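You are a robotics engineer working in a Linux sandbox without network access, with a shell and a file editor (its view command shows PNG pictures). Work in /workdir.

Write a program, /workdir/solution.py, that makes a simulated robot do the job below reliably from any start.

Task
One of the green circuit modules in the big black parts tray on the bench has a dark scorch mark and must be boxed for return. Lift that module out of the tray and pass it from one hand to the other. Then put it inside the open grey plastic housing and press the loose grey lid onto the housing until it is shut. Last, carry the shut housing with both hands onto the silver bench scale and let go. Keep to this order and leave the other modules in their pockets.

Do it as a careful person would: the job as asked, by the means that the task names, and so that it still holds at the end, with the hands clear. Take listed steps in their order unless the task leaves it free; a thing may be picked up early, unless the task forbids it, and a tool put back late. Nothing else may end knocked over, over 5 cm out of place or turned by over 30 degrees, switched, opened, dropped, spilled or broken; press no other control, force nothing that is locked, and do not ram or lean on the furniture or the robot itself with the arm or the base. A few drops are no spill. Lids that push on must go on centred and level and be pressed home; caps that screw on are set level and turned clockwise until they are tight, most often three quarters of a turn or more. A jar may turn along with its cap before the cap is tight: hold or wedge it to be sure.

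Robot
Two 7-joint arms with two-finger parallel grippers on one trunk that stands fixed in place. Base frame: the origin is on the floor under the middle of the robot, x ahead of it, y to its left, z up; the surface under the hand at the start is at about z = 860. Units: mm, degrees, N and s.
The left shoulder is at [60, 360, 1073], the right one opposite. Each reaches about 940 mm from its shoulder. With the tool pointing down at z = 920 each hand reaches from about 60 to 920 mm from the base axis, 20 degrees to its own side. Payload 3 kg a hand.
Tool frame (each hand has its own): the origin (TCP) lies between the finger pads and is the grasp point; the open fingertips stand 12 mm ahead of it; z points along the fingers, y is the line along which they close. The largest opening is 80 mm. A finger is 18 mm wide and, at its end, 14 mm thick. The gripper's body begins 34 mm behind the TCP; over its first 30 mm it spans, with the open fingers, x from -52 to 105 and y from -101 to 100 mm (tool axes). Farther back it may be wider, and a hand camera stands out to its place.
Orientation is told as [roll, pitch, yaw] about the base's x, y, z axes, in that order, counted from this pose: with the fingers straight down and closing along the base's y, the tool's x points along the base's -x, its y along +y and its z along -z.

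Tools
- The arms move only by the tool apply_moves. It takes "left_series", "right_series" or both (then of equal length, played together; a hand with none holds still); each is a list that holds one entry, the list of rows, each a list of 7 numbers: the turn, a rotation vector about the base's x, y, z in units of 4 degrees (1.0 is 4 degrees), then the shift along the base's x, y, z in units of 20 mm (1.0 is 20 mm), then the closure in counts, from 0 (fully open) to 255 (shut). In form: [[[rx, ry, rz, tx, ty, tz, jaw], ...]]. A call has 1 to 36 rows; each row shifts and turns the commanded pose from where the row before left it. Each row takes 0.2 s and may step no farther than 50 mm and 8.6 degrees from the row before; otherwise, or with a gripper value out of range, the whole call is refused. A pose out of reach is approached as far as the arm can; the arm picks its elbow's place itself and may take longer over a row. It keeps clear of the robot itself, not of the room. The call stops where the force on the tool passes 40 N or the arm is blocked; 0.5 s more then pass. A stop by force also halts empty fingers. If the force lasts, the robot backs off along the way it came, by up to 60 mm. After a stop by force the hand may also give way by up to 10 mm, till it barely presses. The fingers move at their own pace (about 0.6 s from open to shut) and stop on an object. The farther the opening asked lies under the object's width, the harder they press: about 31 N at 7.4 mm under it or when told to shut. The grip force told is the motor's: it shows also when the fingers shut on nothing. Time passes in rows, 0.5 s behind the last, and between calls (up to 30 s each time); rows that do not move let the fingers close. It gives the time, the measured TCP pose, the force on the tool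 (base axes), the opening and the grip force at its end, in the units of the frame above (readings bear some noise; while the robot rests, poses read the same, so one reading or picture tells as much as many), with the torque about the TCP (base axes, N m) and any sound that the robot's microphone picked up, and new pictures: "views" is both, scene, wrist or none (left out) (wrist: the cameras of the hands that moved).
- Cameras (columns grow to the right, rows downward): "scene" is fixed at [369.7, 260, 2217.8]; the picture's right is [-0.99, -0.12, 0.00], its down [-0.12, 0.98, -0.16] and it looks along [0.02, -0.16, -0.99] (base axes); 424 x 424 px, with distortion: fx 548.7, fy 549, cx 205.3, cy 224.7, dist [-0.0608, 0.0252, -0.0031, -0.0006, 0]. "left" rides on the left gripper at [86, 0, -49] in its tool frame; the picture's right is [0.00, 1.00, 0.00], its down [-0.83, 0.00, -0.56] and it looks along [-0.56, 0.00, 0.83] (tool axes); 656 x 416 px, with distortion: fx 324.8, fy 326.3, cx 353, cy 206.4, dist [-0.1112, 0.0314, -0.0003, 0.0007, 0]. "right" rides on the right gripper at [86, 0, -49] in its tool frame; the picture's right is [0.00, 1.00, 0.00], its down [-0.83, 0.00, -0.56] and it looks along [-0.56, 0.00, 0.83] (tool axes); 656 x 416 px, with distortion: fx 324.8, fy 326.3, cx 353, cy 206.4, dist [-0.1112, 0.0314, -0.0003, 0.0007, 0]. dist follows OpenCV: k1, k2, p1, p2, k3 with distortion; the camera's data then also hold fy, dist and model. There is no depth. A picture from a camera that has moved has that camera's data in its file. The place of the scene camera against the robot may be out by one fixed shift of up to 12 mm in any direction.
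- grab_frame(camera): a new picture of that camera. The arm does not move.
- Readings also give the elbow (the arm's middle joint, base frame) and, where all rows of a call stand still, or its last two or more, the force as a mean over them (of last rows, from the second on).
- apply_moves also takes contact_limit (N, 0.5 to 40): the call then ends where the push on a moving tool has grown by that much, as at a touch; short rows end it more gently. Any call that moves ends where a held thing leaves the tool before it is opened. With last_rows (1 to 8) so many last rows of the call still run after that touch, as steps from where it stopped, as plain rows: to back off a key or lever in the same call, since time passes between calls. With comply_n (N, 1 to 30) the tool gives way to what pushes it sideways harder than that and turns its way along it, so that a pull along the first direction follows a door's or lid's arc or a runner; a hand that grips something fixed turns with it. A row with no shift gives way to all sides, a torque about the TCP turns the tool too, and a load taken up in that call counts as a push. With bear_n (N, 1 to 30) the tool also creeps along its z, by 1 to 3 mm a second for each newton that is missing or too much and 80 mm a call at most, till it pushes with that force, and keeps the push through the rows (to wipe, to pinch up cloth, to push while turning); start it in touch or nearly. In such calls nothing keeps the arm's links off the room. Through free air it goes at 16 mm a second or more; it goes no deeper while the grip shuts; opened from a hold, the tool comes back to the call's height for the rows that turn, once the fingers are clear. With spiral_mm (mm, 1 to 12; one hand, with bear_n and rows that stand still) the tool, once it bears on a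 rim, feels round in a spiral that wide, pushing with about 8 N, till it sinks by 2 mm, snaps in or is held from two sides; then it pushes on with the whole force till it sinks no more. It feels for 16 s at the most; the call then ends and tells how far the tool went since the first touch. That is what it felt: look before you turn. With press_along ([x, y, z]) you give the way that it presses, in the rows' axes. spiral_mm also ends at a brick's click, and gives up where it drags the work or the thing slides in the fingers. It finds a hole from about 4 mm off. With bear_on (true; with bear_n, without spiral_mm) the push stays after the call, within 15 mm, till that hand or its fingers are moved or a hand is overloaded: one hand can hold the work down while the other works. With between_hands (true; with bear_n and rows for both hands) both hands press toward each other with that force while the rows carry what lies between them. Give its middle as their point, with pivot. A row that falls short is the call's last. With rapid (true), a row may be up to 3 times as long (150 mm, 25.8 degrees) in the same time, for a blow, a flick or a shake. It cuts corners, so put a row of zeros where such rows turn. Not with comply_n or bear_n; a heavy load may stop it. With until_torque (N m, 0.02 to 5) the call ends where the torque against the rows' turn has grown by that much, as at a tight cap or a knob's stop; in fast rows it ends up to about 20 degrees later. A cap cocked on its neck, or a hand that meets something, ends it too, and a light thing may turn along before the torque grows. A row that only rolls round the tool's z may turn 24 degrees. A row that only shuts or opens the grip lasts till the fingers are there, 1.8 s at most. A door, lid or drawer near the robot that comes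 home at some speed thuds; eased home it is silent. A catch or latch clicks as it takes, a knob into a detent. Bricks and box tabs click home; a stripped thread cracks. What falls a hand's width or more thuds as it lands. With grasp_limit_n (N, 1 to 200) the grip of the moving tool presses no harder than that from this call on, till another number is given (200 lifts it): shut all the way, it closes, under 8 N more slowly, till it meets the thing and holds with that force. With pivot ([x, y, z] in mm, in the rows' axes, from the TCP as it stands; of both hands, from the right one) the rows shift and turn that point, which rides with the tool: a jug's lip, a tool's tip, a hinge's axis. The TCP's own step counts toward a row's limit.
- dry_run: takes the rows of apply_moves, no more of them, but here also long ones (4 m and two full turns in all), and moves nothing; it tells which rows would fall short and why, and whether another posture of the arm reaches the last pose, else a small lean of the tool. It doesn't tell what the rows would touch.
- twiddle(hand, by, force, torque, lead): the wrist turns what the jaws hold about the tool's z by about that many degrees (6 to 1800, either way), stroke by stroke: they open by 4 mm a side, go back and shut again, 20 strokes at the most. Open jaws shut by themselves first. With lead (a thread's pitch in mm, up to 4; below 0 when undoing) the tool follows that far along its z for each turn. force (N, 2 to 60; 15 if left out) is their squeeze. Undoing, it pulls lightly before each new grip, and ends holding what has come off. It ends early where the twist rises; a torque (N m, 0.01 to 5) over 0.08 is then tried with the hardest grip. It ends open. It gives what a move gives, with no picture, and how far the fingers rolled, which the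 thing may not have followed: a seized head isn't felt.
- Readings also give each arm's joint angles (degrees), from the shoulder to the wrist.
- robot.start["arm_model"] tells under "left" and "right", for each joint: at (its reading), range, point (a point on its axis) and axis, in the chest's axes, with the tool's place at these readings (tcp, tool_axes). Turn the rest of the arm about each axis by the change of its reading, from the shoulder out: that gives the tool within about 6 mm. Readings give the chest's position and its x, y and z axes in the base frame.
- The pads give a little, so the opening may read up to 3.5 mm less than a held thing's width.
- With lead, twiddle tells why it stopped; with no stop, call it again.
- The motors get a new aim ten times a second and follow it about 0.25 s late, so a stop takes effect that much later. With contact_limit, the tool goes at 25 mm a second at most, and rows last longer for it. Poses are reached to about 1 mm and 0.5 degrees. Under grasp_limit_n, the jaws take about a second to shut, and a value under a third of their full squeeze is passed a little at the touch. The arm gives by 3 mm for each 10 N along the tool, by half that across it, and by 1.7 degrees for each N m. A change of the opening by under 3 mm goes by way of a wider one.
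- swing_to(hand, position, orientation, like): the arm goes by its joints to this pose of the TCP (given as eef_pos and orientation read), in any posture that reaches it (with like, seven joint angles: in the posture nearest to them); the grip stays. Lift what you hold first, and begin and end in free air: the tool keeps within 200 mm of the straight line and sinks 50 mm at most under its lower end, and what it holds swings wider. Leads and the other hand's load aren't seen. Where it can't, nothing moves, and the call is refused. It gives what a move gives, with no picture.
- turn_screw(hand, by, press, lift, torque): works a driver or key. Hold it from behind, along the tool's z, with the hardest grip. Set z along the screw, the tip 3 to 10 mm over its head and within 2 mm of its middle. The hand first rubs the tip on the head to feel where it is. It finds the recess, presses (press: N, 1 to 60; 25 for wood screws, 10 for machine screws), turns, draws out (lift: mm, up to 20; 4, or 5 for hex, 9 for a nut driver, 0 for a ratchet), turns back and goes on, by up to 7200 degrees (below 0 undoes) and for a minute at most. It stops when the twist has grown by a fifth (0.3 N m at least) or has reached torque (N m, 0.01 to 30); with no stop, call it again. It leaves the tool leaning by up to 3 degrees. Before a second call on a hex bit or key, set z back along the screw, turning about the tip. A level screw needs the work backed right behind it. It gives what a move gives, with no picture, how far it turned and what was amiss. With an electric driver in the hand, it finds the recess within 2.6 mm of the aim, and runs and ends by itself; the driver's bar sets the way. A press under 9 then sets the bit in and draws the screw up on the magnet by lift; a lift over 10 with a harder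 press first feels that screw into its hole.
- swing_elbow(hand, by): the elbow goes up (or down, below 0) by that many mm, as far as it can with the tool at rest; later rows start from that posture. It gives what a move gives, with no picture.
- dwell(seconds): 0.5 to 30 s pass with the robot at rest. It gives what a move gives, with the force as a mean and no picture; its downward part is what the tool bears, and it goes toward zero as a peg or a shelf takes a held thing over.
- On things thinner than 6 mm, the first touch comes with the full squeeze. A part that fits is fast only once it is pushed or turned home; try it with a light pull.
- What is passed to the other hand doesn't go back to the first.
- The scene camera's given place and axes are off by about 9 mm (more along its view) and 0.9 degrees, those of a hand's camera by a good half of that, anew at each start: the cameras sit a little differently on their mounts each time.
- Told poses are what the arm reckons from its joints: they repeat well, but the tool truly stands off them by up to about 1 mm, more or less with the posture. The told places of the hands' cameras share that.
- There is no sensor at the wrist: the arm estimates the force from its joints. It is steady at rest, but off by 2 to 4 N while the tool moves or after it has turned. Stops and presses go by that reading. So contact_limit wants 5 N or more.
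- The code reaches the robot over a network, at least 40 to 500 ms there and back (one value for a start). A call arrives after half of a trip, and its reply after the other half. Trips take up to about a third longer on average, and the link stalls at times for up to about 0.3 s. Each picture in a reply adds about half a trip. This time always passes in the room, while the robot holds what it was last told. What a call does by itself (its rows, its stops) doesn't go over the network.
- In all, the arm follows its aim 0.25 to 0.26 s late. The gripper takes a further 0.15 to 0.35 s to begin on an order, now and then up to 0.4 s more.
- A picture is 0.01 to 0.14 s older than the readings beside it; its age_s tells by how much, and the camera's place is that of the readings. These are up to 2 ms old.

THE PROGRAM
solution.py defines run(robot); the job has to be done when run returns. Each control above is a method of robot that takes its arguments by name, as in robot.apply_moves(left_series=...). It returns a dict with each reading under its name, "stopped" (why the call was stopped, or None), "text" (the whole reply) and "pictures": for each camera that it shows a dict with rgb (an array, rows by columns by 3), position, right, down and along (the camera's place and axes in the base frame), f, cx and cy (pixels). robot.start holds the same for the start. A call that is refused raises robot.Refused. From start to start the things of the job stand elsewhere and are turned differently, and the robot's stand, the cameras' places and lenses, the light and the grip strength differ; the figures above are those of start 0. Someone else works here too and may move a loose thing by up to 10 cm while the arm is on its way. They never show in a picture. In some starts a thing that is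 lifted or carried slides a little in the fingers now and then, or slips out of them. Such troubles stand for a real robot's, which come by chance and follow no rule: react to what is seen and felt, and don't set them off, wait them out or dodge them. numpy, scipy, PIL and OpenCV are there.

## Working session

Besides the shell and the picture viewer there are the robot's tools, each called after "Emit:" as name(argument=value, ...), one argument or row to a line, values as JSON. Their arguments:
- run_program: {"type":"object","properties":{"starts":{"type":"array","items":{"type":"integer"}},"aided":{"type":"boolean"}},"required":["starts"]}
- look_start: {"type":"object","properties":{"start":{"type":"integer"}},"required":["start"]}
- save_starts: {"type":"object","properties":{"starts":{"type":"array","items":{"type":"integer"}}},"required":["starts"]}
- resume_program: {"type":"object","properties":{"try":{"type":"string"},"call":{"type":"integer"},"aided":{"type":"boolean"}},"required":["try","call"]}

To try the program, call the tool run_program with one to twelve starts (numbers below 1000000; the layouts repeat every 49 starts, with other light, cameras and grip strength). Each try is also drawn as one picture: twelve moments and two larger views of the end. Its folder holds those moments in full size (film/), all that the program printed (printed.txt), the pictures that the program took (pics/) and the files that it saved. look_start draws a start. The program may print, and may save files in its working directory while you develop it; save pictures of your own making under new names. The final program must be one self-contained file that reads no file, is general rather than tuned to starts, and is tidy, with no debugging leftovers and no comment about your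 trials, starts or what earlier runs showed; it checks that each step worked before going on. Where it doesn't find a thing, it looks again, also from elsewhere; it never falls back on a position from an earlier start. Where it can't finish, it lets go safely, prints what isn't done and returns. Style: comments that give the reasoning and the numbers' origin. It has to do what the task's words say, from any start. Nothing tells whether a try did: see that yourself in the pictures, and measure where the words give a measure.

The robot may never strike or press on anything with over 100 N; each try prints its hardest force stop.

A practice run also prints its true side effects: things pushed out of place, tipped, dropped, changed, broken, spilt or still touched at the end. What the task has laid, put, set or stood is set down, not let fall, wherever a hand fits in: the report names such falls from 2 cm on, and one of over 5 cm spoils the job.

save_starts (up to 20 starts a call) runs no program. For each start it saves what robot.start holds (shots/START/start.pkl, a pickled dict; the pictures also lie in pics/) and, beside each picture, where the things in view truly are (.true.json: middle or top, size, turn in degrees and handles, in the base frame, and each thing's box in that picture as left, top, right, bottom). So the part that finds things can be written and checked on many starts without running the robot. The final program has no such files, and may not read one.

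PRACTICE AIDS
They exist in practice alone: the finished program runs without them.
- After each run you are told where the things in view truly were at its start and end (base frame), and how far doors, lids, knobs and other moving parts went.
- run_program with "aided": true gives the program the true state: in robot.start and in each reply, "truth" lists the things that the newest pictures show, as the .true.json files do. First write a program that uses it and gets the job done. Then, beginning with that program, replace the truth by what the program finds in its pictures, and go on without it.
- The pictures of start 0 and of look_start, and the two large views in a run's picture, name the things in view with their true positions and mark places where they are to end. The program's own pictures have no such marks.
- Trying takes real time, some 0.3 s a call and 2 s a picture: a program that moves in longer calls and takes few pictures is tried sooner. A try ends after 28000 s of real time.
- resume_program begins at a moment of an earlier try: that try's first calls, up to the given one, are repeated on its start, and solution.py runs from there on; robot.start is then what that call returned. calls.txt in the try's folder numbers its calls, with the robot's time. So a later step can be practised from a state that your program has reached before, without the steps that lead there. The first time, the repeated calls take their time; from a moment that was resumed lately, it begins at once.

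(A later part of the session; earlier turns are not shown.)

```bash
cd /workdir && cat src/p4_plan.py; sed -n 1,300p src/p5_job.py
```

```text
# ---------------------------------------------------------------- plans for a given layout

# Clearances: the least that will do, what to go ahead with, and what to aim for if there is a choice.
SCANT, ENOUGH, AMPLE = 3.0, 7.0, 13.0
CORNER_WIDTH = 30.0             # opening at which the pads meet the two walls of a corner
LIFT = 45.0                     # two-handed carry: well over the scale and its button, yet low
DRAWN = frame(5, 5)             # how far the housing is drawn along while the lid goes on
BOWS = (0, -35, -70)            # a way may bow toward the robot, to pass the tray's corner

Carry = namedtuple('Carry', 'grips way end')


def corner_grip(corner, lean):
    """The tool astride an upright corner of the housing, camera outward, leaning outward.

    The pads (18.5 high) stand proud of the fingers, so they reach the walls under the lid's skirt.
    That begins 31.5 up, and a pad that touched it would prise it off, so they end 3 or 4 lower.
    """
    sx, sy = ((1, 1), (-1, 1), (-1, -1), (1, -1))[corner % 4]
    inward = frame(sx * HOUSING[0], sy * HOUSING[1], 0, 225 + 90 * corner)
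    return inward @ frame(CORNER_WIDTH / 2, 0, 9 + lean / 8, 0, -lean) @ DOWN @ frame(9, 0, -12)


def carry_room(grips, poses, boxes):
    """Clearance of both hands that hold the housing at these poses, and of wrist from wrist."""
    tools = {hand: poses @ grips[hand] for hand in HANDS}
    least = np.minimum(*(room(hand, tools[hand], CORNER_WIDTH + 24, boxes) for hand in HANDS))
    for a, b in itertools.product(*(wrist_of(hand, tools[hand]) for hand in HANDS)):
        least = np.minimum(least, np.linalg.norm(a - b, axis=-1) - 140)     # two wrists' radii
    # The left hand stays on the left, or the arms would cross. The work lies on that side, so the
    # right arm can reach round in front of the left hand less well than the other way about.
    across = tools[LEFT][..., :2, 3] - tools[RIGHT][..., :2, 3]
    bearing = np.degrees(np.arctan2(across[..., 1], across[..., 0]))
    return np.where((bearing > 27) & (bearing < 135), least, -200.0)


def corner_grips(right_leans):
    """Pairs of opposite corners. Upright hands clear most; a little lean parts the wrists."""
    return [{LEFT: corner_grip(corner + 2, left), RIGHT: corner_grip(corner, right)}
            for right in right_leans for left in (8, 0) for corner in range(4)]


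def right_leans(scale):
    """Leaning outward adds to the right arm's reach, which a far scale calls for."""
    distance = np.linalg.norm((scale[:3, 3] - SHOULDER[RIGHT])[:2])
    return (8, 2, 16) if distance < 860 else (16, 26) if distance < 925 else (26,)


def plan_carry(housing, scale, boxes, wanted):
    """Grips and an end pose as near the scale's middle as the arms allow, or None."""
    shifts = [(0, 0)] + [(r * np.cos(a), r * np.sin(a))
                         for r in range(12, 110, 12) for a in np.arange(16) * np.pi / 8]
    options = [(np.hypot(*shift) + 0.15 * abs(turn), shift, turn)
               for shift in shifts for turn in range(-60, 61, 15)]
    options.sort(key=lambda option: option[0])
    costs = np.array([option[0] for option in options])
    ends = np.array([frame(*scale[:2, 3] + shift, scale[2, 3] + SCALE[2], yaw_of(housing) + turn)
                     for _, shift, turn in options])
    # The housing's weight must come well inside the plate, and none of it near the tare button.
    good = (np.abs((inv(scale) @ ends)[:, :2, 3]) < SCALE[:2] - 22).all(1)
    button = carry(inv(ends) @ scale, TARE_BUTTON[None])[:, 0, :2]
    good &= (np.abs(button) - HOUSING[:2]).max(1) > 22
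    ends, costs = ends[good], costs[good]
    others = [box for name, box in boxes.items() if name != 'scale']
    best, least_cost = None, np.inf
    for grips in corner_grips(right_leans(scale)):
        start = carry_room(grips, housing, boxes.values())
        if start < wanted:
            continue
        finish = carry_room(grips, ends, others)
        cost = costs + 2 * np.maximum(20 - np.minimum(start, finish), 0)
        for i in np.argsort(np.where(finish >= wanted, cost, np.inf))[:12]:
            if finish[i] < wanted or cost[i] >= least_cost:
                break
            for bow in BOWS:
                way = way_between(up(housing, LIFT), up(ends[i], LIFT - SCALE[2]), bow)
                if min(carry_room(grips, way, boxes.values()).min(),
                       clearance(way, outline(*LID[:2]), others).min()) >= wanted:
                    best, least_cost = Carry(grips, way, ends[i]), cost[i]
                    break
    return best


def work_room(poses, steps, scale, boxes):
    """The least clearance that these steps would have, for each of several poses of the housing."""
    lid_gone = [box for name, box in boxes.items() if name != 'lid']
    drawn = DRAWN if 'lid' in steps else np.eye(4)
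    rooms = {
        'module': lambda at: room(RIGHT, at @ SEAT @ NOTCH.pose, NOTCH.opening, boxes.values()),
        'lid': lambda at: np.minimum(room(RIGHT, up(at, SHUT) @ WINDOW.pose, WINDOW.opening, lid_gone),
                                     clearance(at, outline(*LID[:2] + 2), lid_gone)),
        'carry': lambda at: np.max([carry_room(grips, at @ drawn, lid_gone)
                                    for grips in corner_grips(right_leans(scale))], 0)}
    least = np.full(len(poses), 200.0)
    for step in steps:
        alive = least > 0
        least[alive] = np.minimum(least[alive], rooms[step](poses[alive]))
    return least


def handles(lid_on):
    """Grips by which one hand can slide the housing along the bench."""
    if not lid_on:      # a wall, over the module's parts and beside its connector
        places = ((28, 62.3, 0), (0, -62.3, 0), (49.3, 0, 90), (-49.3, 0, 90))
        return [Grip(tip(x, y, 24, yaw + flip), 24, 3.5) for x, y, yaw in places for flip in (0, 180)]
    return [grip._replace(pose=up(grip.pose, SHUT)) for grip in SPARE_GRIPS['lid']]


def plan_slide(housing, steps, scale, boxes, edge, wanted):
    """The shortest slide along the bench that makes room for the steps: (grip, way) or None."""
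    x, y = housing[:2, 3]
    options = sorted((np.hypot(dx, dy) + 0.7 * abs(turn), dx, dy, turn)
                     for dx in range(-192, 61, 12) for dy in range(-156, 157, 12)
                     for turn in range(-90, 91, 10) if x + dx > edge + 55)
    footprint = outline(*HOUSING[:2], 5.0)
    halves = [np.eye(4), frame(yaw=180)] if 'module' in steps else [np.eye(4)]
    for first in range(0, len(options), 300):
        ends = np.array([frame(x + dx, y + dy, min(housing[2, 3], BENCH + 1), yaw_of(housing) + turn)
                         for _, dx, dy, turn in options[first:first + 300]])
        ends = ends[clearance(ends, footprint, boxes.values()) > wanted]
        work = np.max([work_room(ends @ half, steps, scale, boxes) for half in halves], 0)
        for end in ends[work >= wanted]:
            way = way_between(housing, end)
            free = clearance(way, footprint, boxes.values())
            if free.min() < min(ENOUGH, free[0] - 1):
                continue
            grips = handles(lid_on='lid' not in steps and 'module' not in steps)
            rooms = [room(LEFT, way @ grip.pose, grip.opening, boxes.values()).min() for grip in grips]
            if max(rooms) > ENOUGH:
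                return grips[np.argmax(rooms)], way
    return None


# ---------------------------------------------------------------- the job

PARK = {LEFT: tip(420, 530, 1100), RIGHT: tip(420, -500, 1100)}
PATIENCE = 16                           # setbacks after which the job is given up
INWARD = {LEFT: -1, RIGHT: 1}           # the way each wrist has most room to turn
CAMERA = np.array([86.0, 0.0, -49.0])   # in the tool frame; it looks 34 degrees toward the fingers

# How to look at each part: from how far and at what tilt (a lid glares from straight above), and
# how high over the bench it may lie. The usual height comes first; a fit bridges steps of 16.
Look = namedtuple('Look', 'distance tilt heights')
LOOKS = {'module': Look(210, 0, (49, 65, 2, 18, 33, 81, 97)),
         'housing': Look(210, 0, (0,)),
         'lid': Look(210, 25, (STAND_HEIGHT + LID[2], SHUT, LID[2], 26, 74)),
         'shut housing': Look(210, 25, (0, SCALE[2])),
         'scale': Look(300, 0, (0,))}
# Slack of a fit. From a slant the two edges of the housing's rim, 3 apart, are easily mixed up, so
# such a view only trims what the same camera has measured from above.
NEAR, TRIM = (3, 3, 1.5, 1, 1, 2), (1.2, 1.2, 0.7, 0.3, 0.3, 0.6)

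Hold = namedtuple('Hold', 'name grip sound')       # not sound once the thing has shifted in the grip


def view(target, distance, yaw, tilt):
    """The tool pose from which the camera sees the target, so many degrees off straight down.

    The target comes 5 degrees over the picture's middle, away from the fingers.
    """
    tool = frame(yaw=yaw, pitch=34 - tilt) @ DOWN
    sight = (frame(yaw=yaw, pitch=5 - tilt) @ DOWN)[:3, 2]
    return frame(*target - distance * sight - tool[:3, :3] @ CAMERA) @ tool


class Job:
    """Each step can be taken up again from whatever state a setback has left."""

    def __init__(self, robot):
        self.arms = Arms(robot)
        self.cameras = {hand: Camera(self.arms, hand) for hand in HANDS}
        self.at = {}                                # where each thing was last seen
        self.fixed = {}                             # boxes of the tray, the tester, the lid's stand
        self.edge = None                            # x of the bench's near edge
        self.held = {hand: None for hand in HANDS}
        self.lifted = set()                         # things that have left their first place
        self.doubted = None                         # where the housing last failed to show
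        self.aim = frame(z=SCALE[2])                # where on the scale the housing is to stand
        self.passed = False                         # whether the module has changed hands
        self.retries = 0                            # setbacks so far; each changes the views a little
        self.steps = ['bearings', 'module', 'lid', 'carry']     # what is still to do

    @property
    def case(self):
        """The name that the housing goes by now."""
        return 'housing' if 'lid' in self.steps else 'shut housing'

    @property
    def eye(self):
        """The hand to look at the housing with: the right, which works at it, unless it is loaded."""
        return LEFT if self.held[RIGHT] else RIGHT

    # ------------------------------------------------------------ getting about

    def boxes(self, *without):
        """All that stands on the bench."""
        boxes = dict(self.fixed, scale=Box(self.at['scale'], *SCALE[:2] - 15, 15, BENCH + SCALE[2] + 3))
        boxes[self.case] = Box(level(self.at[self.case]), *HOUSING[:2], 0, BENCH + HOUSING[2])
        if 'lid' in self.steps:
            boxes['lid'] = Box(level(self.at['lid']), *LID[:2], 0, self.at['lid'][2, 3])
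        in_hand = [hold.name for hold in self.held.values() if hold]
        return {name: box for name, box in boxes.items() if name not in (*without, *in_hand)}

    def along_tray(self):
        """The x of the tray's front and the y of its two ends. The bench is at least that long."""
        tray = self.fixed['tray']
        (x, y), length = tray.pose[:2, 3], tray.half_y + tray.radius
        return x - tray.half_x - tray.radius, y - length, y + length

    def raised(self, hand, pose):
        """The pose lifted, if need be, till the gripper and what it holds can travel."""
        bottom = lowest(pose)
        if self.held[hand]:
            name, grip, _ = self.held[hand]
            bottom = min(bottom, carry(pose @ inv(grip.pose), MODELS[name].points)[:, 2].min() - 10)
        return up(pose, max(0, TRAVEL - bottom))

    def fly(self, goals):
        """Up, across and down."""
        self.arms.move({hand: [self.raised(hand, self.arms.pose(hand)), self.raised(hand, goal), goal]
                        for hand, goal in goals.items()},
                       step=25 if any(self.held[hand] for hand in goals) else 45)

    def travel(self, hand, goal):
        """Flies there, once the other hand is out of the way."""
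        self.park(OTHER[hand])
        if self.arms.wound(hand) > 70 and not self.held[hand]:
            self.park(hand)
        self.fly({hand: goal})

    def park(self, hand):
        pose = PARK[hand]
        if self.held[hand]:     # a load waits over the bench, not over the floor
            _, right_end, left_end = self.along_tray()
            y = left_end + 100 if hand == LEFT else right_end + 130
            pose = self.raised(hand, frame(self.edge + 130, y, BENCH, -90) @ self.held[hand].grip.pose)
        if apart(self.arms.pose(hand), pose)[0] > 20:
            self.fly({hand: pose})
        if not self.held[hand]:
            self.arms.unwind(hand)

    # ------------------------------------------------------------ looking

    def shot(self, hand):
        """A picture of what lies beyond the hand and its load."""
        shot = self.cameras[hand].shot()
        if self.held[hand]:
            name, grip, _ = self.held[hand]
            shot.cover(self.arms.pose(hand) @ inv(grip.pose), MODELS[name].blocks)
        return shot

    def look_at(self, hand, target, distance, yaw, tilt):
        """A picture from this view, or from the nearest one to it that is in reach."""
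        if self.held[hand]:
            distance, tilt = distance + 50, tilt + 15
        elif self.arms.width(hand) < 70:
            self.arms.jaws({hand: 80})
        for lean, turn in itertools.product((0, 15, 30, 45), (0, 30, -30)):
            pose = self.raised(hand, view(target, distance, (yaw + turn) * INWARD[hand], tilt + lean))
            if tilt + lean <= 60 and in_reach(hand, pose):
                with suppress(FellShort):       # a picture tells where it was taken from
                    self.travel(hand, pose)
                return self.shot(hand)
        return None

    def spot(self, name, shot, least):
        """Where a picture, if there is one, shows the thing. Only a module lies in the tray."""
        def allowed(pose):
            return pose[0, 3] > self.edge and (name == 'module' or clearance(
                frame(*pose[:2, 3], BENCH), np.zeros((1, 3)), [self.fixed['tray'], self.fixed['tester']]) > 25)
        if not shot:
            return []
        if name == 'scale' and 'shut housing' in self.at:
            shot.cover(self.at['shut housing'], MODELS['shut housing'].blocks)
        heights = BENCH + np.array(LOOKS[name].heights)
        if name in self.at:
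            heights = sorted(heights, key=lambda z: abs(z - self.at[name][2, 3]))
        return sightings(name, shot, heights, allowed, least)

    def hunches(self, hand, name):
        """Where a thing may be: where it was, then wherever it shows from high over the bench."""
        front, right_end, left_end = self.along_tray()
        xs = [(self.edge + front) / 2] + [front + 130, front + 330] * (name == 'module')
        places = [np.array([x, y, BENCH + 40]) for x in xs for y in np.arange(left_end + 100, right_end, -280)]
        first = {'module': (front + 130, left_end - 180), 'lid': (front - 100, right_end + 260)}
        first = first.get(name, (front - 100, left_end - 100))
        if name in self.at:
            first = self.at[name][:2, 3]
            yield self.at[name]
        yaw, tilt = ((0, 8), (35, 22), (80, 12))[self.retries % 3]
        for place in sorted(places, key=lambda place: np.linalg.norm(place[:2] - first)):
            yield from self.spot(name, self.look_at(hand, place, 400, yaw, tilt), SLIGHT)[:2]

    def locate(self, hand, name):
        """Finds a thing that lies free, and measures it from close by."""
        distance, tilt, _ = LOOKS[name]
        # Glare and shadow change with the view, so each hunch is looked into from another side.
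        aspects = itertools.cycle(((0, tilt), (60, tilt + 18), (120, abs(tilt - 12))))
        for pose, aspect in zip(self.hunches(hand, name), aspects):
            for _ in range(3):
                target = (pose @ frame(z=MODELS[name].face))[:3, 3]
                found = self.spot(name, self.look_at(hand, target, distance, *aspect), GOOD)
                if not found:
                    break
                moved, pose = apart(found[0], pose)[0], found[0]
                if moved < 35:      # else it lay too far out in the picture to be measured well
                    self.at[name] = facing(pose, self.at.get(name, pose)) if name == 'housing' else pose
                    return self.at[name]
        raise Setback(f'the {name} is nowhere to be seen')

    def track(self, name, shots, slack):
        """Checks that a thing is still about where it was, and measures it anew."""
        pose, support = fit(MODELS[name], self.at[name], shots, slack)
        if support < FAIR:
            raise Setback(f'the {name} is not where it was')
        self.at[name] = pose
        return pose

    def check_housing(self):
        """A last look before the module is given up, in case someone has just moved the housing.

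        From so low a neighbour may hide it, so the same place is not doubted twice.
        """
        housing = self.at['housing']
        if self.doubted is None or apart(self.doubted, housing)[0] > 8:
            if fit(MODELS['housing'], housing, [self.shot(RIGHT)], TRIM)[1] < SLIGHT:
                self.doubted = housing
                raise Setback('the housing is not where it was')

    def in_hand(self, hand, shot, model, slack, least):
        """Where the held thing is. It may have slid, most easily by pivoting between the pads."""
        tool, grip = self.arms.pose(hand), self.held[hand].grip
        fits = [fit(MODELS[model], tool @ frame(pitch=pivot) @ inv(grip.pose), [shot], slack)
                for pivot in (0, -2, 2, -5, 5, -9, 9)]
        # A large pivot is rare, so it has to earn its place: 0.01 more support for each degree.
        pose, support = max(fits, key=lambda pair: pair[1] - 0.01 * apart(pair[0] @ grip.pose, tool)[1])
        if support < least:
            self.distrust(hand)
        return pose

    def distrust(self, hand):
        """Calls for the load to be laid down and gripped afresh."""
        self.held[hand] = self.held[hand]._replace(sound=False)
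        raise Setback(f'the {self.held[hand].name} has shifted in the {hand} hand')

    def check_room(self, goal):
        """A load that sits askew in the right hand calls for a pose that the plan has not cleared."""
        grip = self.held[RIGHT].grip
        if room(RIGHT, goal, grip.opening, self.boxes('housing').values()) < 0:
            self.distrust(RIGHT)

    def get_bearings(self):
        """Learns the bench, the cameras' places on their mounts, and where the things are."""
        for x, y in ((450, 300), (500, 400), (420, 200)):
            overview = self.look_at(LEFT, np.array([x, y, BENCH]), 480, 0, 8)
            if overview and furniture(overview):
                break
        else:
            raise Setback('the tray and the tester cannot be made out')
        self.edge, self.fixed = furniture(overview)
        for hand in (hand for hand in HANDS if self.cameras[hand].mount is None):
            housing = self.locate(hand, 'housing')
            shots = [self.look_at(hand, up(housing, HOUSING[2])[:3, 3], *aspect)
                     for aspect in ((200, 40, 0), (210, 80, 0), (250, 165, 25), (250, 0, 30))]
            self.cameras[hand].mount = find_mount([shot for shot in shots if shot], housing)
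        overview.aim(self.cameras[LEFT].mount)
        self.edge, self.fixed = furniture(overview) or (self.edge, self.fixed)
        # The lid lies on a roll of tape, 115 across, whose middle is within 20 of its own.
        self.fixed['stand'] = Box(level(self.locate(RIGHT, 'lid')), 0, 20, 58, BENCH + STAND_HEIGHT)
        self.locate(LEFT, 'scale')

    # ------------------------------------------------------------ taking hold and letting go

    def note_losses(self):
        """A thing that has left the fingers lies somewhere under where it was."""
        for hand, hold in self.held.items():
            if hold and self.arms.width(hand) < 2:
                pose = level(self.arms.pose(hand) @ inv(hold.grip.pose))
                self.at[hold.name] = up(pose, min(0, BENCH + 55 - pose[2, 3]))
                self.held[hand] = None

    def check_hold(self, hand):
        name = self.held[hand].name
        self.note_losses()
        if not self.held[hand]:
            raise Setback(f'the {name} has slipped out of the {hand} hand')

    def shut_on(self, hand, name, grip):
        """Shuts the jaws (or spreads them), and undoes that unless they stop where they should."""
        self.arms.jaws({hand: 0 if grip.width < grip.opening else grip.width + 7})
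        if abs(self.arms.width(hand) - grip.width) > 3:
            self.arms.jaws({hand: grip.opening})
            raise Setback(f'the {hand} hand has missed the {name}')
        self.held[hand] = Hold(name, grip, True)

    def grasp(self, hand, name, grip, hover):
        """Comes down on a thing that has just been located, after a last look from close by."""
        self.arms.jaws({hand: grip.opening})
        self.travel(hand, up(self.at[name] @ frame(z=28) @ grip.pose, hover - 28))
        thing = self.track(name, [self.shot(hand)], NEAR)
        self.arms.move({hand: [thing @ frame(z=28) @ grip.pose]}, step=15)
        if self.arms.feel({hand: [thing @ frame(z=20) @ grip.pose, thing @ grip.pose]}) > 4.5:
            raise Setback(f'the fingers met something on their way to the {name}')
        self.shut_on(hand, name, grip)

    def let_go(self, hand, rise=45):
        self.check_hold(hand)
        (name, grip, _), self.held[hand] = self.held[hand], None
        self.at[name] = level(self.arms.pose(hand) @ inv(grip.pose))
        self.arms.jaws({hand: grip.opening})
        self.arms.move({hand: [up(self.arms.pose(hand), rise)]}, step=12)

    def take_up(self, hand, name, grips):
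        """Lifts a thing by the first of the grips, or, if that has no room, by the roomiest."""
        pose = self.locate(hand, name)
        in_tray = clearance(pose, np.zeros((1, 3)), [self.fixed['tray']]) < 0
        boxes = (self.boxes('tray') if in_tray else self.boxes(name)).values()
        way = np.array([pose, pose @ frame(z=28)])
        rooms = [room(hand, way @ grip.pose, grip.opening, boxes).min() for grip in grips]
        if max(rooms) < -8:     # the boxes are drawn up to that much too large
            raise Setback(f'there is no room to take hold of the {name}')
        self.grasp(hand, name, grips[0 if rooms[0] > 0 else np.argmax(rooms)], hover=65)
        self.lifted.add(name)
        self.arms.move({hand: [up(self.arms.pose(hand), 25)]}, step=6)
        self.check_hold(hand)

    def set_down(self, hand, next_grip):
        """Lays the load on a bare part of the bench near by, where the next grip will have room."""
        name, grip, _ = self.held[hand]
        front, right_end, left_end = self.along_tray()
        z = BENCH + LID[2] * (name == 'lid')
```

```bash
cd /workdir && sed -n 301,621p src/p5_job.py; cat src/dev_log.py
```

```text
        spots = np.array([frame(x, y, z, yaw) for x in np.arange(self.edge + 75, front - 60, 25)
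                          for y in np.arange(right_end + 70, left_end, 25) for yaw in range(0, 360, 30)])
        boxes = self.boxes().values()
        free = np.min([clearance(spots, outline(*LID[:2]), boxes),
                       *(room(hand, spots @ each.pose, each.opening, boxes) for each in (grip, next_grip))], 0)
        distance = np.linalg.norm(spots[:, :3, 3] - self.arms.pose(hand)[:3, 3], axis=1)
        goal = spots[np.argmax(np.minimum(free, 20) - 0.01 * distance)] @ grip.pose
        self.travel(hand, up(goal, 40))
        self.arms.feel({hand: [up(goal, -1)]})
        self.let_go(hand)

    def pick(self, hand, name, grip):
        """Sees to it that the hand holds the thing by this very grip."""
        if not self.held[hand]:
            self.take_up(hand, name, [grip, *SPARE_GRIPS[name]])
        if self.held[hand].grip is not grip or not self.held[hand].sound:
            self.set_down(hand, grip)
            self.take_up(hand, name, [grip])

    # ------------------------------------------------------------ making room

    def slide_needed(self):
        """A slide that makes room at the housing, or None if it can stay where it is."""
        housing, scale, boxes = level(self.at[self.case]), self.at['scale'], self.boxes(self.case)
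        # Till the module is in, either end of the housing can be the connector's.
        halves = np.array([housing, housing @ frame(yaw=180)][:2 if 'module' in self.steps else 1])
        # Room for all steps at once saves a later slide; in a tight spot, take them one by one.
        trials = [(self.steps[:count], ENOUGH) for count in range(len(self.steps), 0, -1)]
        for steps, wanted in [*trials, (self.steps[:1], SCANT)]:
            work = work_room(halves, steps, scale, boxes)
            if work.max() >= wanted:
                self.at[self.case] = self.at[self.case] @ frame(yaw=180 * work.argmax())
                return None
            slide = (plan_slide(housing, steps, scale, boxes, self.edge, wanted + AMPLE - ENOUGH)
                     or plan_slide(housing, steps, scale, boxes, self.edge, wanted + 2))
            if slide:
                return slide
        raise Setback('there is no room to work at the housing')

    def make_room(self):
        """Slides the housing along the bench, if it stands too near something for the hands."""
        for _ in range(3):
            slide = self.slide_needed()
            if not slide:
                return
            grip, way = slide
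            self.grasp(LEFT, self.case, grip, hover=90)
            # Bearing down by a millimetre (3 N) keeps the housing on the bench.
            short = self.arms.feel({LEFT: [up(pose @ grip.pose, -1) for pose in way[1:]]}, limit=15)
            self.let_go(LEFT)
            if short > 6:       # it has met something, so the neighbours may have been moved
                self.locate(LEFT, 'scale')
            self.locate(self.eye, self.case)
        raise Setback('the housing will not go where there is room')

    # ------------------------------------------------------------ the module

    def pass_over(self):
        """The right hand takes the module from the left, low over the barest part of the bench."""
        # Farther left than y = 120, the right arm comes too near the left one.
        spots = np.array([frame(x, y, BENCH + 85, -90) for x in np.arange(self.edge + 80, 560, 20)
                          for y in range(-140, 121, 20)])
        boxes, board = self.boxes().values(), outline(43, 56)
        free = np.min([clearance(spots, board, boxes), room(LEFT, spots @ CONNECTOR.pose, CONNECTOR.opening, boxes),
                       room(RIGHT, spots @ NOTCH.pose, NOTCH.opening, boxes)], 0)
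        bare = np.minimum(clearance(up(spots, -85), board, boxes), 40)
        spot = spots[np.argmax(10 * np.minimum(free, 20) + bare - 0.05 * np.abs(spots[:, 1, 3] - 20))]
        self.travel(LEFT, spot @ CONNECTOR.pose)
        self.arms.jaws({RIGHT: NOTCH.opening})
        outlook = spot @ view(np.array([0, -10, 10]), 210, 180, 55)
        self.fly({RIGHT: outlook})
        self.check_hold(LEFT)
        module = self.in_hand(LEFT, self.shot(RIGHT), 'module', (2, 2, 2, 2.5, 3, 2), SLIGHT)
        entry = module @ frame(50, 0, 12) @ NOTCH.pose
        self.arms.move({RIGHT: [entry]}, step=20)
        try:
            # The open jaws clear the board by only 3 a side, so they are aimed again from here.
            module, _ = fit(MODELS['module side'], module, [self.shot(RIGHT)], (1, 1, 1, 0.7, 0.7, 0.5))
            if self.arms.feel({RIGHT: [module @ frame(32) @ NOTCH.pose, module @ NOTCH.pose]}) > 3:
                raise Setback('the right fingers met something on their way to the module')
            self.shut_on(RIGHT, 'module', NOTCH)
        except Setback:
            self.arms.move({RIGHT: [module @ frame(32) @ NOTCH.pose, entry, outlook]}, step=12)
            raise
        self.passed, self.held[LEFT] = True, None
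        self.arms.jaws({LEFT: CONNECTOR.opening})
        self.arms.move({LEFT: [module @ frame(-30, 0, 25) @ CONNECTOR.pose,
                               module @ frame(-70, 0, 60) @ CONNECTOR.pose]}, step=12)
        self.check_hold(RIGHT)

    def put_module_in(self):
        self.travel(RIGHT, up(self.at['housing'] @ SEAT @ NOTCH.pose, 80))
        # From 65 away a millimetre is five pixels, so even the true pose finds little support.
        module = self.in_hand(RIGHT, self.cameras[RIGHT].shot(), 'module side', (2, 1.5, 2, 1, 3, 1), 0.22)
        goal = self.track('housing', [self.shot(RIGHT)], TRIM) @ SEAT @ inv(module) @ self.arms.pose(RIGHT)
        self.check_room(goal)
        self.arms.move({RIGHT: [up(goal, 48)]}, step=12)
        # A touch within 12 of the goal is the floor: the rim would be met some 30 sooner.
        if self.arms.feel({RIGHT: [up(goal, 40), up(goal, -0.5)]}, limit=5) > 12:
            raise Setback('the module met the housing on its way in')
        self.check_housing()
        self.let_go(RIGHT)
        self.at['module'] = up(self.at['housing'], FLOOR)

    def module_is_in(self):
        module = self.locate(RIGHT, 'module')
        if module[2, 3] > BENCH + FLOOR + 5 or tilt_of(module) > 4:
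            return False
        self.at['housing'] = facing(self.locate(RIGHT, 'housing'), module)
        return apart(module, up(self.at['housing'], FLOOR))[0] < 10

    def box_module(self):
        if not self.passed:
            if 'module' not in self.lifted:
                self.locate(RIGHT, 'housing')
                self.make_room()
            self.pick(LEFT, 'module', CONNECTOR)
            self.pass_over()
        elif not self.held[RIGHT] and self.module_is_in():
            return
        else:       # once passed, the module stays with the right hand
            self.pick(RIGHT, 'module', NOTCH)
            self.locate(LEFT, 'housing')
            self.make_room()
        self.put_module_in()
        if not self.module_is_in():
            raise Setback('the module does not lie in the housing')

    # ------------------------------------------------------------ the lid

    def put_lid_on(self):
        """The lid fits within a millimetre, so the housing is made to line itself up.

        The corner farthest from the hand goes down first, 3.5 wide of the walls, while the rest of
        the skirt (7 deep) is still over them. It is drawn against both walls, and draws the
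        housing along by some 5 while the lid comes level.
        """
        self.travel(RIGHT, self.at['housing'] @ frame(0, -60, SHUT + 85) @ WINDOW.pose)
        lid = self.in_hand(RIGHT, self.cameras[RIGHT].shot(), 'lid', (2, 2, 2, 2.5, 2, 1), FAIR)
        grip = inv(lid) @ self.arms.pose(RIGHT)
        shut = up(level(self.track('housing', [self.shot(RIGHT)], TRIM)), SHUT + 0.8)
        corner = frame(-52, -65, -LID[2])
        tilted = corner @ twist([0, 0, 0, 2.5, -3.1, 0]) @ inv(corner)
        hooked = shut @ frame(-3.5, -3.5, 2.2) @ tilted @ grip
        self.check_room(shut @ grip)
        self.arms.move({RIGHT: [up(hooked, 85), up(hooked, 18)]}, step=15)
        if self.arms.feel({RIGHT: [up(hooked, 12), hooked]}) > 3:
            raise Setback('the lid met the housing too soon')
        self.arms.move({RIGHT: [shut @ frame(4, 4, 2.2) @ tilted @ grip]}, step=2)
        self.arms.move({RIGHT: [shut @ frame(6, 6, 1.5) @ grip]}, step=1)
        if self.arms.feel({RIGHT: [shut @ frame(6, 6, -9) @ grip]}, step=1) < 2:
            raise Setback('there is no housing under the lid')
        self.let_go(RIGHT, rise=25)
        self.at['housing'] = self.at['housing'] @ DRAWN
        self.at['lid'] = up(level(self.at['housing']), SHUT)

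    def press_lid(self, ground):
        """Presses on the lid's middle till it snaps (at some 8 N). Tells how proud it then stands."""
        press = frame(*self.at['lid'][:2, 3], ground + SHUT, yaw_of(self.at['lid'])) @ tip(0, 0, 0, -90, 18)
        self.arms.jaws({RIGHT: 0})
        if apart(self.arms.pose(RIGHT), press)[0] > 90:
            self.travel(RIGHT, up(press, 30))
        for force in (18, 32):
            self.arms.move({RIGHT: [up(press, 18)]}, step=15)
            self.arms.feel({RIGHT: [up(press, -14)]}, limit=force)
            proud = lowest(self.arms.pose(RIGHT), 0) - ground - SHUT
            if self.arms.sound == 'snap' or abs(proud) > 4:
                break
        self.arms.move({RIGHT: [up(press, 40)]}, step=15)
        return proud

    def lid_lies_on(self):
        """Whether the lid lies level, with its skirt over the walls."""
        lid = self.locate(RIGHT, 'lid')
        return abs(lid[2, 3] - BENCH - SHUT) < 3.5 and tilt_of(lid) < 2

    def shut_lid(self):
        if 'lid' not in self.lifted:
            self.make_room()
            self.pick(RIGHT, 'lid', WINDOW)
        elif self.held[RIGHT] or not self.lid_lies_on():
            self.pick(RIGHT, 'lid', WINDOW)
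            self.locate(LEFT, 'housing')
            self.make_room()
        if self.held[RIGHT]:
            self.put_lid_on()
        proud = self.press_lid(BENCH)
        if not self.lid_lies_on() or (self.arms.sound != 'snap' and proud > 2):
            raise Setback('the lid is not shut')
        self.at['shut housing'] = up(level(self.at['lid']), -SHUT)

    # ------------------------------------------------------------ onto the scale

    def corners_held(self):
        """For each hand, whether it holds. The pads meet a corner at 16 to 28; on nothing they shut."""
        return [8 < self.arms.width(hand) < CORNER_WIDTH + 8 for hand in HANDS]

    def scale_is_under(self, housing, hands):
        shots = [self.shot(hand) for hand in hands]
        for shot in shots:
            shot.cover(housing, MODELS['shut housing'].blocks)
        return fit(MODELS['scale'], self.at['scale'], shots, NEAR)[1] > FAIR

    def carry_over(self):
        housing, boxes = self.at['shut housing'], self.boxes('shut housing')
        plan = (plan_carry(level(housing), self.at['scale'], boxes, ENOUGH)
                or plan_carry(level(housing), self.at['scale'], boxes, SCANT))
        if not plan:
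            raise Setback('there is no way to carry the housing to the scale')

        def tools(*poses):
            return {hand: [pose @ plan.grips[hand] for pose in poses] for hand in HANDS}

        def bear(*poses, step):
            """Rows from the planned pose, not the measured one: the arms give under the squeeze."""
            return not self.arms.play(self.arms.rows(tools(*poses), step)) and all(self.corners_held())

        def here():
            return level(self.arms.pose(RIGHT) @ inv(plan.grips[RIGHT]))
        self.aim = inv(self.at['scale']) @ plan.end
        open_wide = {hand: CORNER_WIDTH + 24 for hand in HANDS}
        self.arms.jaws(open_wide)
        self.park(RIGHT)        # the two arms will be close, so both set out from a good posture
        self.travel(RIGHT, up(housing, 95) @ plan.grips[RIGHT] @ frame(25))
        self.fly({LEFT: up(housing, 95) @ plan.grips[LEFT] @ frame(25)})
        housing = level(self.track('shut housing', [self.shot(hand) for hand in HANDS], NEAR))
        self.arms.move(tools(up(housing, 50)), step=15)
        if self.arms.feel(tools(up(housing, 42), housing)) > 3:
            raise Setback('the fingers met something beside the housing')
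        # The slanting walls wedge the hands apart. At 12 N the jaws hold ten times the weight.
        self.arms.jaws({hand: 0 for hand in HANDS}, squeeze=12)
        way = [up(housing, LIFT), *plan.way[1:]]
        if all(self.corners_held()) and self.arms.sound != 'pop' and bear(housing, way[0], step=8):
            if bear(*way, step=16) and self.scale_is_under(way[-1], HANDS) and self.arms.sound != 'pop':
                bear(way[-1], plan.end, step=3)
            elif all(self.corners_held()):      # back, to look for the scale or to see to the lid
                reached = np.argmin([apart(here(), pose)[0] for pose in way])
                if bear(here(), *way[reached::-1], step=16):
                    bear(way[0], housing, step=3)
        if any(self.corners_held()) and here()[2, 3] > BENCH + SCALE[2] + 5:    # stopped in mid-air
            self.arms.feel({hand: [up(self.arms.pose(hand), BENCH - here()[2, 3])] for hand in HANDS}, limit=8)
        self.at['shut housing'] = here()
        self.arms.jaws(open_wide)
        self.arms.move({hand: [up(self.arms.pose(hand), 60)] for hand in HANDS}, step=8)
        self.fly(PARK)

    def is_on_scale(self):
        """Whether the housing stands flat on the plate, where it was meant to. Both are seen anew."""
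        housing = self.locate(LEFT, 'shut housing')
        if housing[2, 3] < BENCH + SCALE[2] / 2 or not self.scale_is_under(housing, [LEFT]):
            self.locate(LEFT, 'scale')
        off = inv(self.at['scale'] @ self.aim) @ housing
        return np.hypot(*off[:2, 3]) < 14 and abs(off[2, 3]) < SCALE[2] / 3 and tilt_of(off) < 4

    def keep_shut(self):
        """Presses the lid home again if it was heard to come open."""
        if self.arms.sound == 'pop':
            housing = self.locate(RIGHT, 'shut housing')
            self.at['lid'] = up(housing, SHUT)
            self.press_lid(BENCH + SCALE[2] * (housing[2, 3] > BENCH + SCALE[2] / 2))
        if self.arms.sound == 'pop':
            raise Setback('the lid has come open')

    def weigh(self):
        self.keep_shut()
        if not self.is_on_scale():
            self.make_room()
            self.carry_over()
            self.keep_shut()
            if not self.is_on_scale():
                raise Setback('the housing does not stand on the scale')
        self.fly(PARK)

    # ------------------------------------------------------------ setbacks

    def back_off(self):
        """Lifts both hands by the same height, so that neither runs into the other."""
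        self.note_losses()
        if self.held[LEFT] and self.held[LEFT].name == self.case:
            self.let_go(LEFT)
        poses = {hand: self.arms.pose(hand) for hand in HANDS}
        rise = max(self.raised(hand, pose)[2, 3] - pose[2, 3] for hand, pose in poses.items())
        self.arms.play(self.arms.rows({hand: [pose, up(pose, rise + 1)] for hand, pose in poses.items()}, 12))
        self.note_losses()

    def start_over(self, again):
        """After a setback. The same one again may lie with the grip, so that is then renewed."""
        self.retries += 1
        self.back_off()
        if again and self.held[RIGHT]:
            self.held[RIGHT] = self.held[RIGHT]._replace(sound=False)

    def give_up(self):
        for hand in HANDS:
            if self.held[hand]:
                self.set_down(hand, self.held[hand].grip)
        self.fly(PARK)


def run(robot):
    job = Job(robot)
    work = {'bearings': (job.get_bearings, 'finding the parts'),
            'module': (job.box_module, 'passing the module and putting it in the housing'),
            'lid': (job.shut_lid, 'shutting the lid'),
            'carry': (job.weigh, 'carrying the housing onto the scale')}
    setbacks = []
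    while len(setbacks) < PATIENCE + 3:     # three more goes at letting go safely
        try:
            if setbacks:
                job.start_over(again=setbacks[-2:-1] == setbacks[-1:])
            while job.steps and len(setbacks) < PATIENCE:
                work[job.steps[0]][0]()
                job.steps.pop(0)
            if job.steps:
                job.give_up()
            break
        except (Setback, robot.Refused) as why:
            print('Setback:', why)
            setbacks.append(str(why))
    if job.steps:
        print('Not done:', '; '.join(work[step][1] for step in job.steps))


# ======================= development hooks =======================
import pickle, sys, time, traceback
np.set_printoptions(precision=1, suppress=True, linewidth=200)
_f = open('log.txt', 'w')
_print = print
def log(*a): _print(*a, file=_f, flush=True)
def print(*a): _print(*(str(x)[:110] for x in a)); log('PRINT', *a)
TRUE = {'module': 'scorched control module', 'module side': 'scorched control module', 'housing': 'module housing', 'shut housing': 'module housing', 'lid': 'housing lid', 'scale': 'bench scale'}
_H = {'module': 15, 'module side': 15, 'housing': 19, 'shut housing': 19, 'lid': -5, 'scale': 9}
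_P = None
def _where():
    out = []; f = sys._getframe(2)
    while f:
        n = f.f_code.co_name
        if f.f_code.co_filename == _where.__code__.co_filename and n not in ('run', 'play', 'shot', 'fly', 'wrapped') and n[0] not in '<_': out.append(n)
        f = f.f_back
    return '.'.join(out[::-1])
class _Proxy:
    def __init__(s, robot): s.r = robot; s.start = robot.start; s.Refused = robot.Refused; s.n = 0; s.truth = None; s.last = robot.start; s.seen = {}; s.all = {}
    def __getattr__(s, name):
        fn = getattr(s.r, name)
        def call(**k):
            s.n += 1; r = fn(**k); w = _where()
            if name == 'grab_frame':
                s.truth = r.get('truth'); p = r['pictures'][k['camera']]
                cv2.imwrite(f'c{s.n:03d}.png', p['rgb'][:, :, ::-1])
                cam = _J.cameras[k['camera']]
                pickle.dump({'hand': k['camera'], 'where': w, 'truth': s.truth, 'cam': {a: b for a, b in p.items() if a != 'rgb'}, 'mount': cam.mount, 'cast': cam.cast, 'at': dict(_J.at),
                             'held': {h: (x.name, x.grip.pose) if x else None for h, x in _J.held.items()},
                             'now': {a: b for a, b in s.last.items() if a not in ('pictures', 'truth')}}, open(f'c{s.n:03d}.pkl', 'wb'))
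                t = ''
                for x in s.truth or []:
                    if x['name'] in list(TRUE.values()) + ['duct tape']:
                        v = (x['centre'], x['yaw'], x['tilt']); s.all[x['name']] = x
                        if s.seen.get(x['name']) != v: t += f" | {x['name'].split()[-1]} {v}"
                        s.seen[x['name']] = v
                log(s.n, 'PIC', k['camera'], w, t, 'HEARD ' + r['text'][-80:] if 'heard' in r['text'] else '')
            elif name == 'apply_moves':
                s.last = r; hs = [h for h in HANDS if h + '_series' in k]
                heard = r['text'].partition('heard:')[2].partition('\n')[0]
                log(s.n, f"t{r['time']:.0f}", w, len(k[hs[0] + '_series'][0]), *[f"{h[0]} {np.round(r[h + '_eef_pos']).astype(int).tolist()} F{np.round(r[h + '_contact_force']).astype(int).tolist()} w{r[h + '_gripper_width']} J{np.round(r[h + '_joint angles']).astype(int).tolist()}" for h in hs], ('STOP ' + str(r['stopped'])[:110]) if r['stopped'] else '', 'HEARD' + heard if heard else '')
            else: log(s.n, name, w, r['text'][:200])
            return r
        return call
def _err(name, P):
    x = _P.all.get(TRUE[name])
    if x is None: return f'at {P[:3, 3]} yaw {yaw_of(P):.1f} tilt {tilt_of(P):.1f}'
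    d = level(P)[:3, :3].T @ ((P @ frame(z=_H[name]))[:3, 3] - x['centre']); a = wrap(yaw_of(P) - x['yaw'])
    if 'housing' in name: a = wrap(2 * a) / 2
    return f"err {d} yaw {a:.1f} tilt {tilt_of(P):.1f}/{x['tilt']}"
_Q = {}
_fit = fit
def fit(model, guess, shots, slack):
    r = _fit(model, guess, shots, slack); _Q[r[0][:3, 3].tobytes()] = r[1]
    f = sys._getframe(1).f_code.co_name
    if f in ('track', 'pass_over', 'scale_is_under', 'check_housing'):
        name = [k for k, v in MODELS.items() if v is model][0]; log('   ', f, name, 'q%.2f' % r[1], _err(name, r[0]), 'moved', untwist(inv(guess) @ r[0]))
    return r
def _hook(cls, name, after):
    fn = getattr(cls, name)
    def wrapped(*a, **k):
        t = time.process_time(); r = fn(*a, **k); after(a, r, time.process_time() - t); return r
    setattr(cls, name, wrapped)
def _q(P): return 'q%.2f' % _Q.get(P[:3, 3].tobytes(), -1)
_hook(Job, 'spot', lambda a, r, t: log('    spot', a[1], len(r), *((_q(r[0]), _err(a[1], r[0])) if r else ()), 'cpu %.0f' % t))
_hook(Job, 'in_hand', lambda a, r, t: log('    in_hand', a[3], _q(r), _err(a[3], r), 'vs nominal', untwist(a[0].held[a[1]].grip.pose @ inv(a[0].arms.pose(a[1])) @ r)))
_hook(Job, 'press_lid', lambda a, r, t: log('    proud %.1f' % r))
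_hook(Job, 'slide_needed', lambda a, r, t: log('    slide', None if r is None else (untwist(inv(r[1][0]) @ r[1][-1]), r[0].width), 'cpu %.0f' % t))
def _bear(a, r, t):
    j = a[0]; log('    mounts', *(untwist(c.mount) for c in j.cameras.values() if c.mount is not None))
    m, l = _P.all.get(TRUE['module']), _P.all.get(TRUE['lid']); f, _, e = j.along_tray(); T = j.fixed['tester']
    if m and l: log('    furniture err: edge %.0f front %.0f left %.0f tester %.0f %.0f' % (j.edge - l['centre'][0] + 150, f - m['centre'][0] + 94, e - m['centre'][1] - 160, T.pose[0, 3] - 150 - l['centre'][0] - 157, T.pose[1, 3] - 130 - l['centre'][1] - 560))
_hook(Job, 'get_bearings', _bear)
def _init(a, r, t):
    global _J; _J = a[0]
_hook(Job, '__init__', _init)
_run = run
def run(robot):
    global _P; _P = _Proxy(robot)
    try: _run(_P)
    except Exception: log(traceback.format_exc()); _print(traceback.format_exc()[-700:])
    log('cpu', time.process_time())
```

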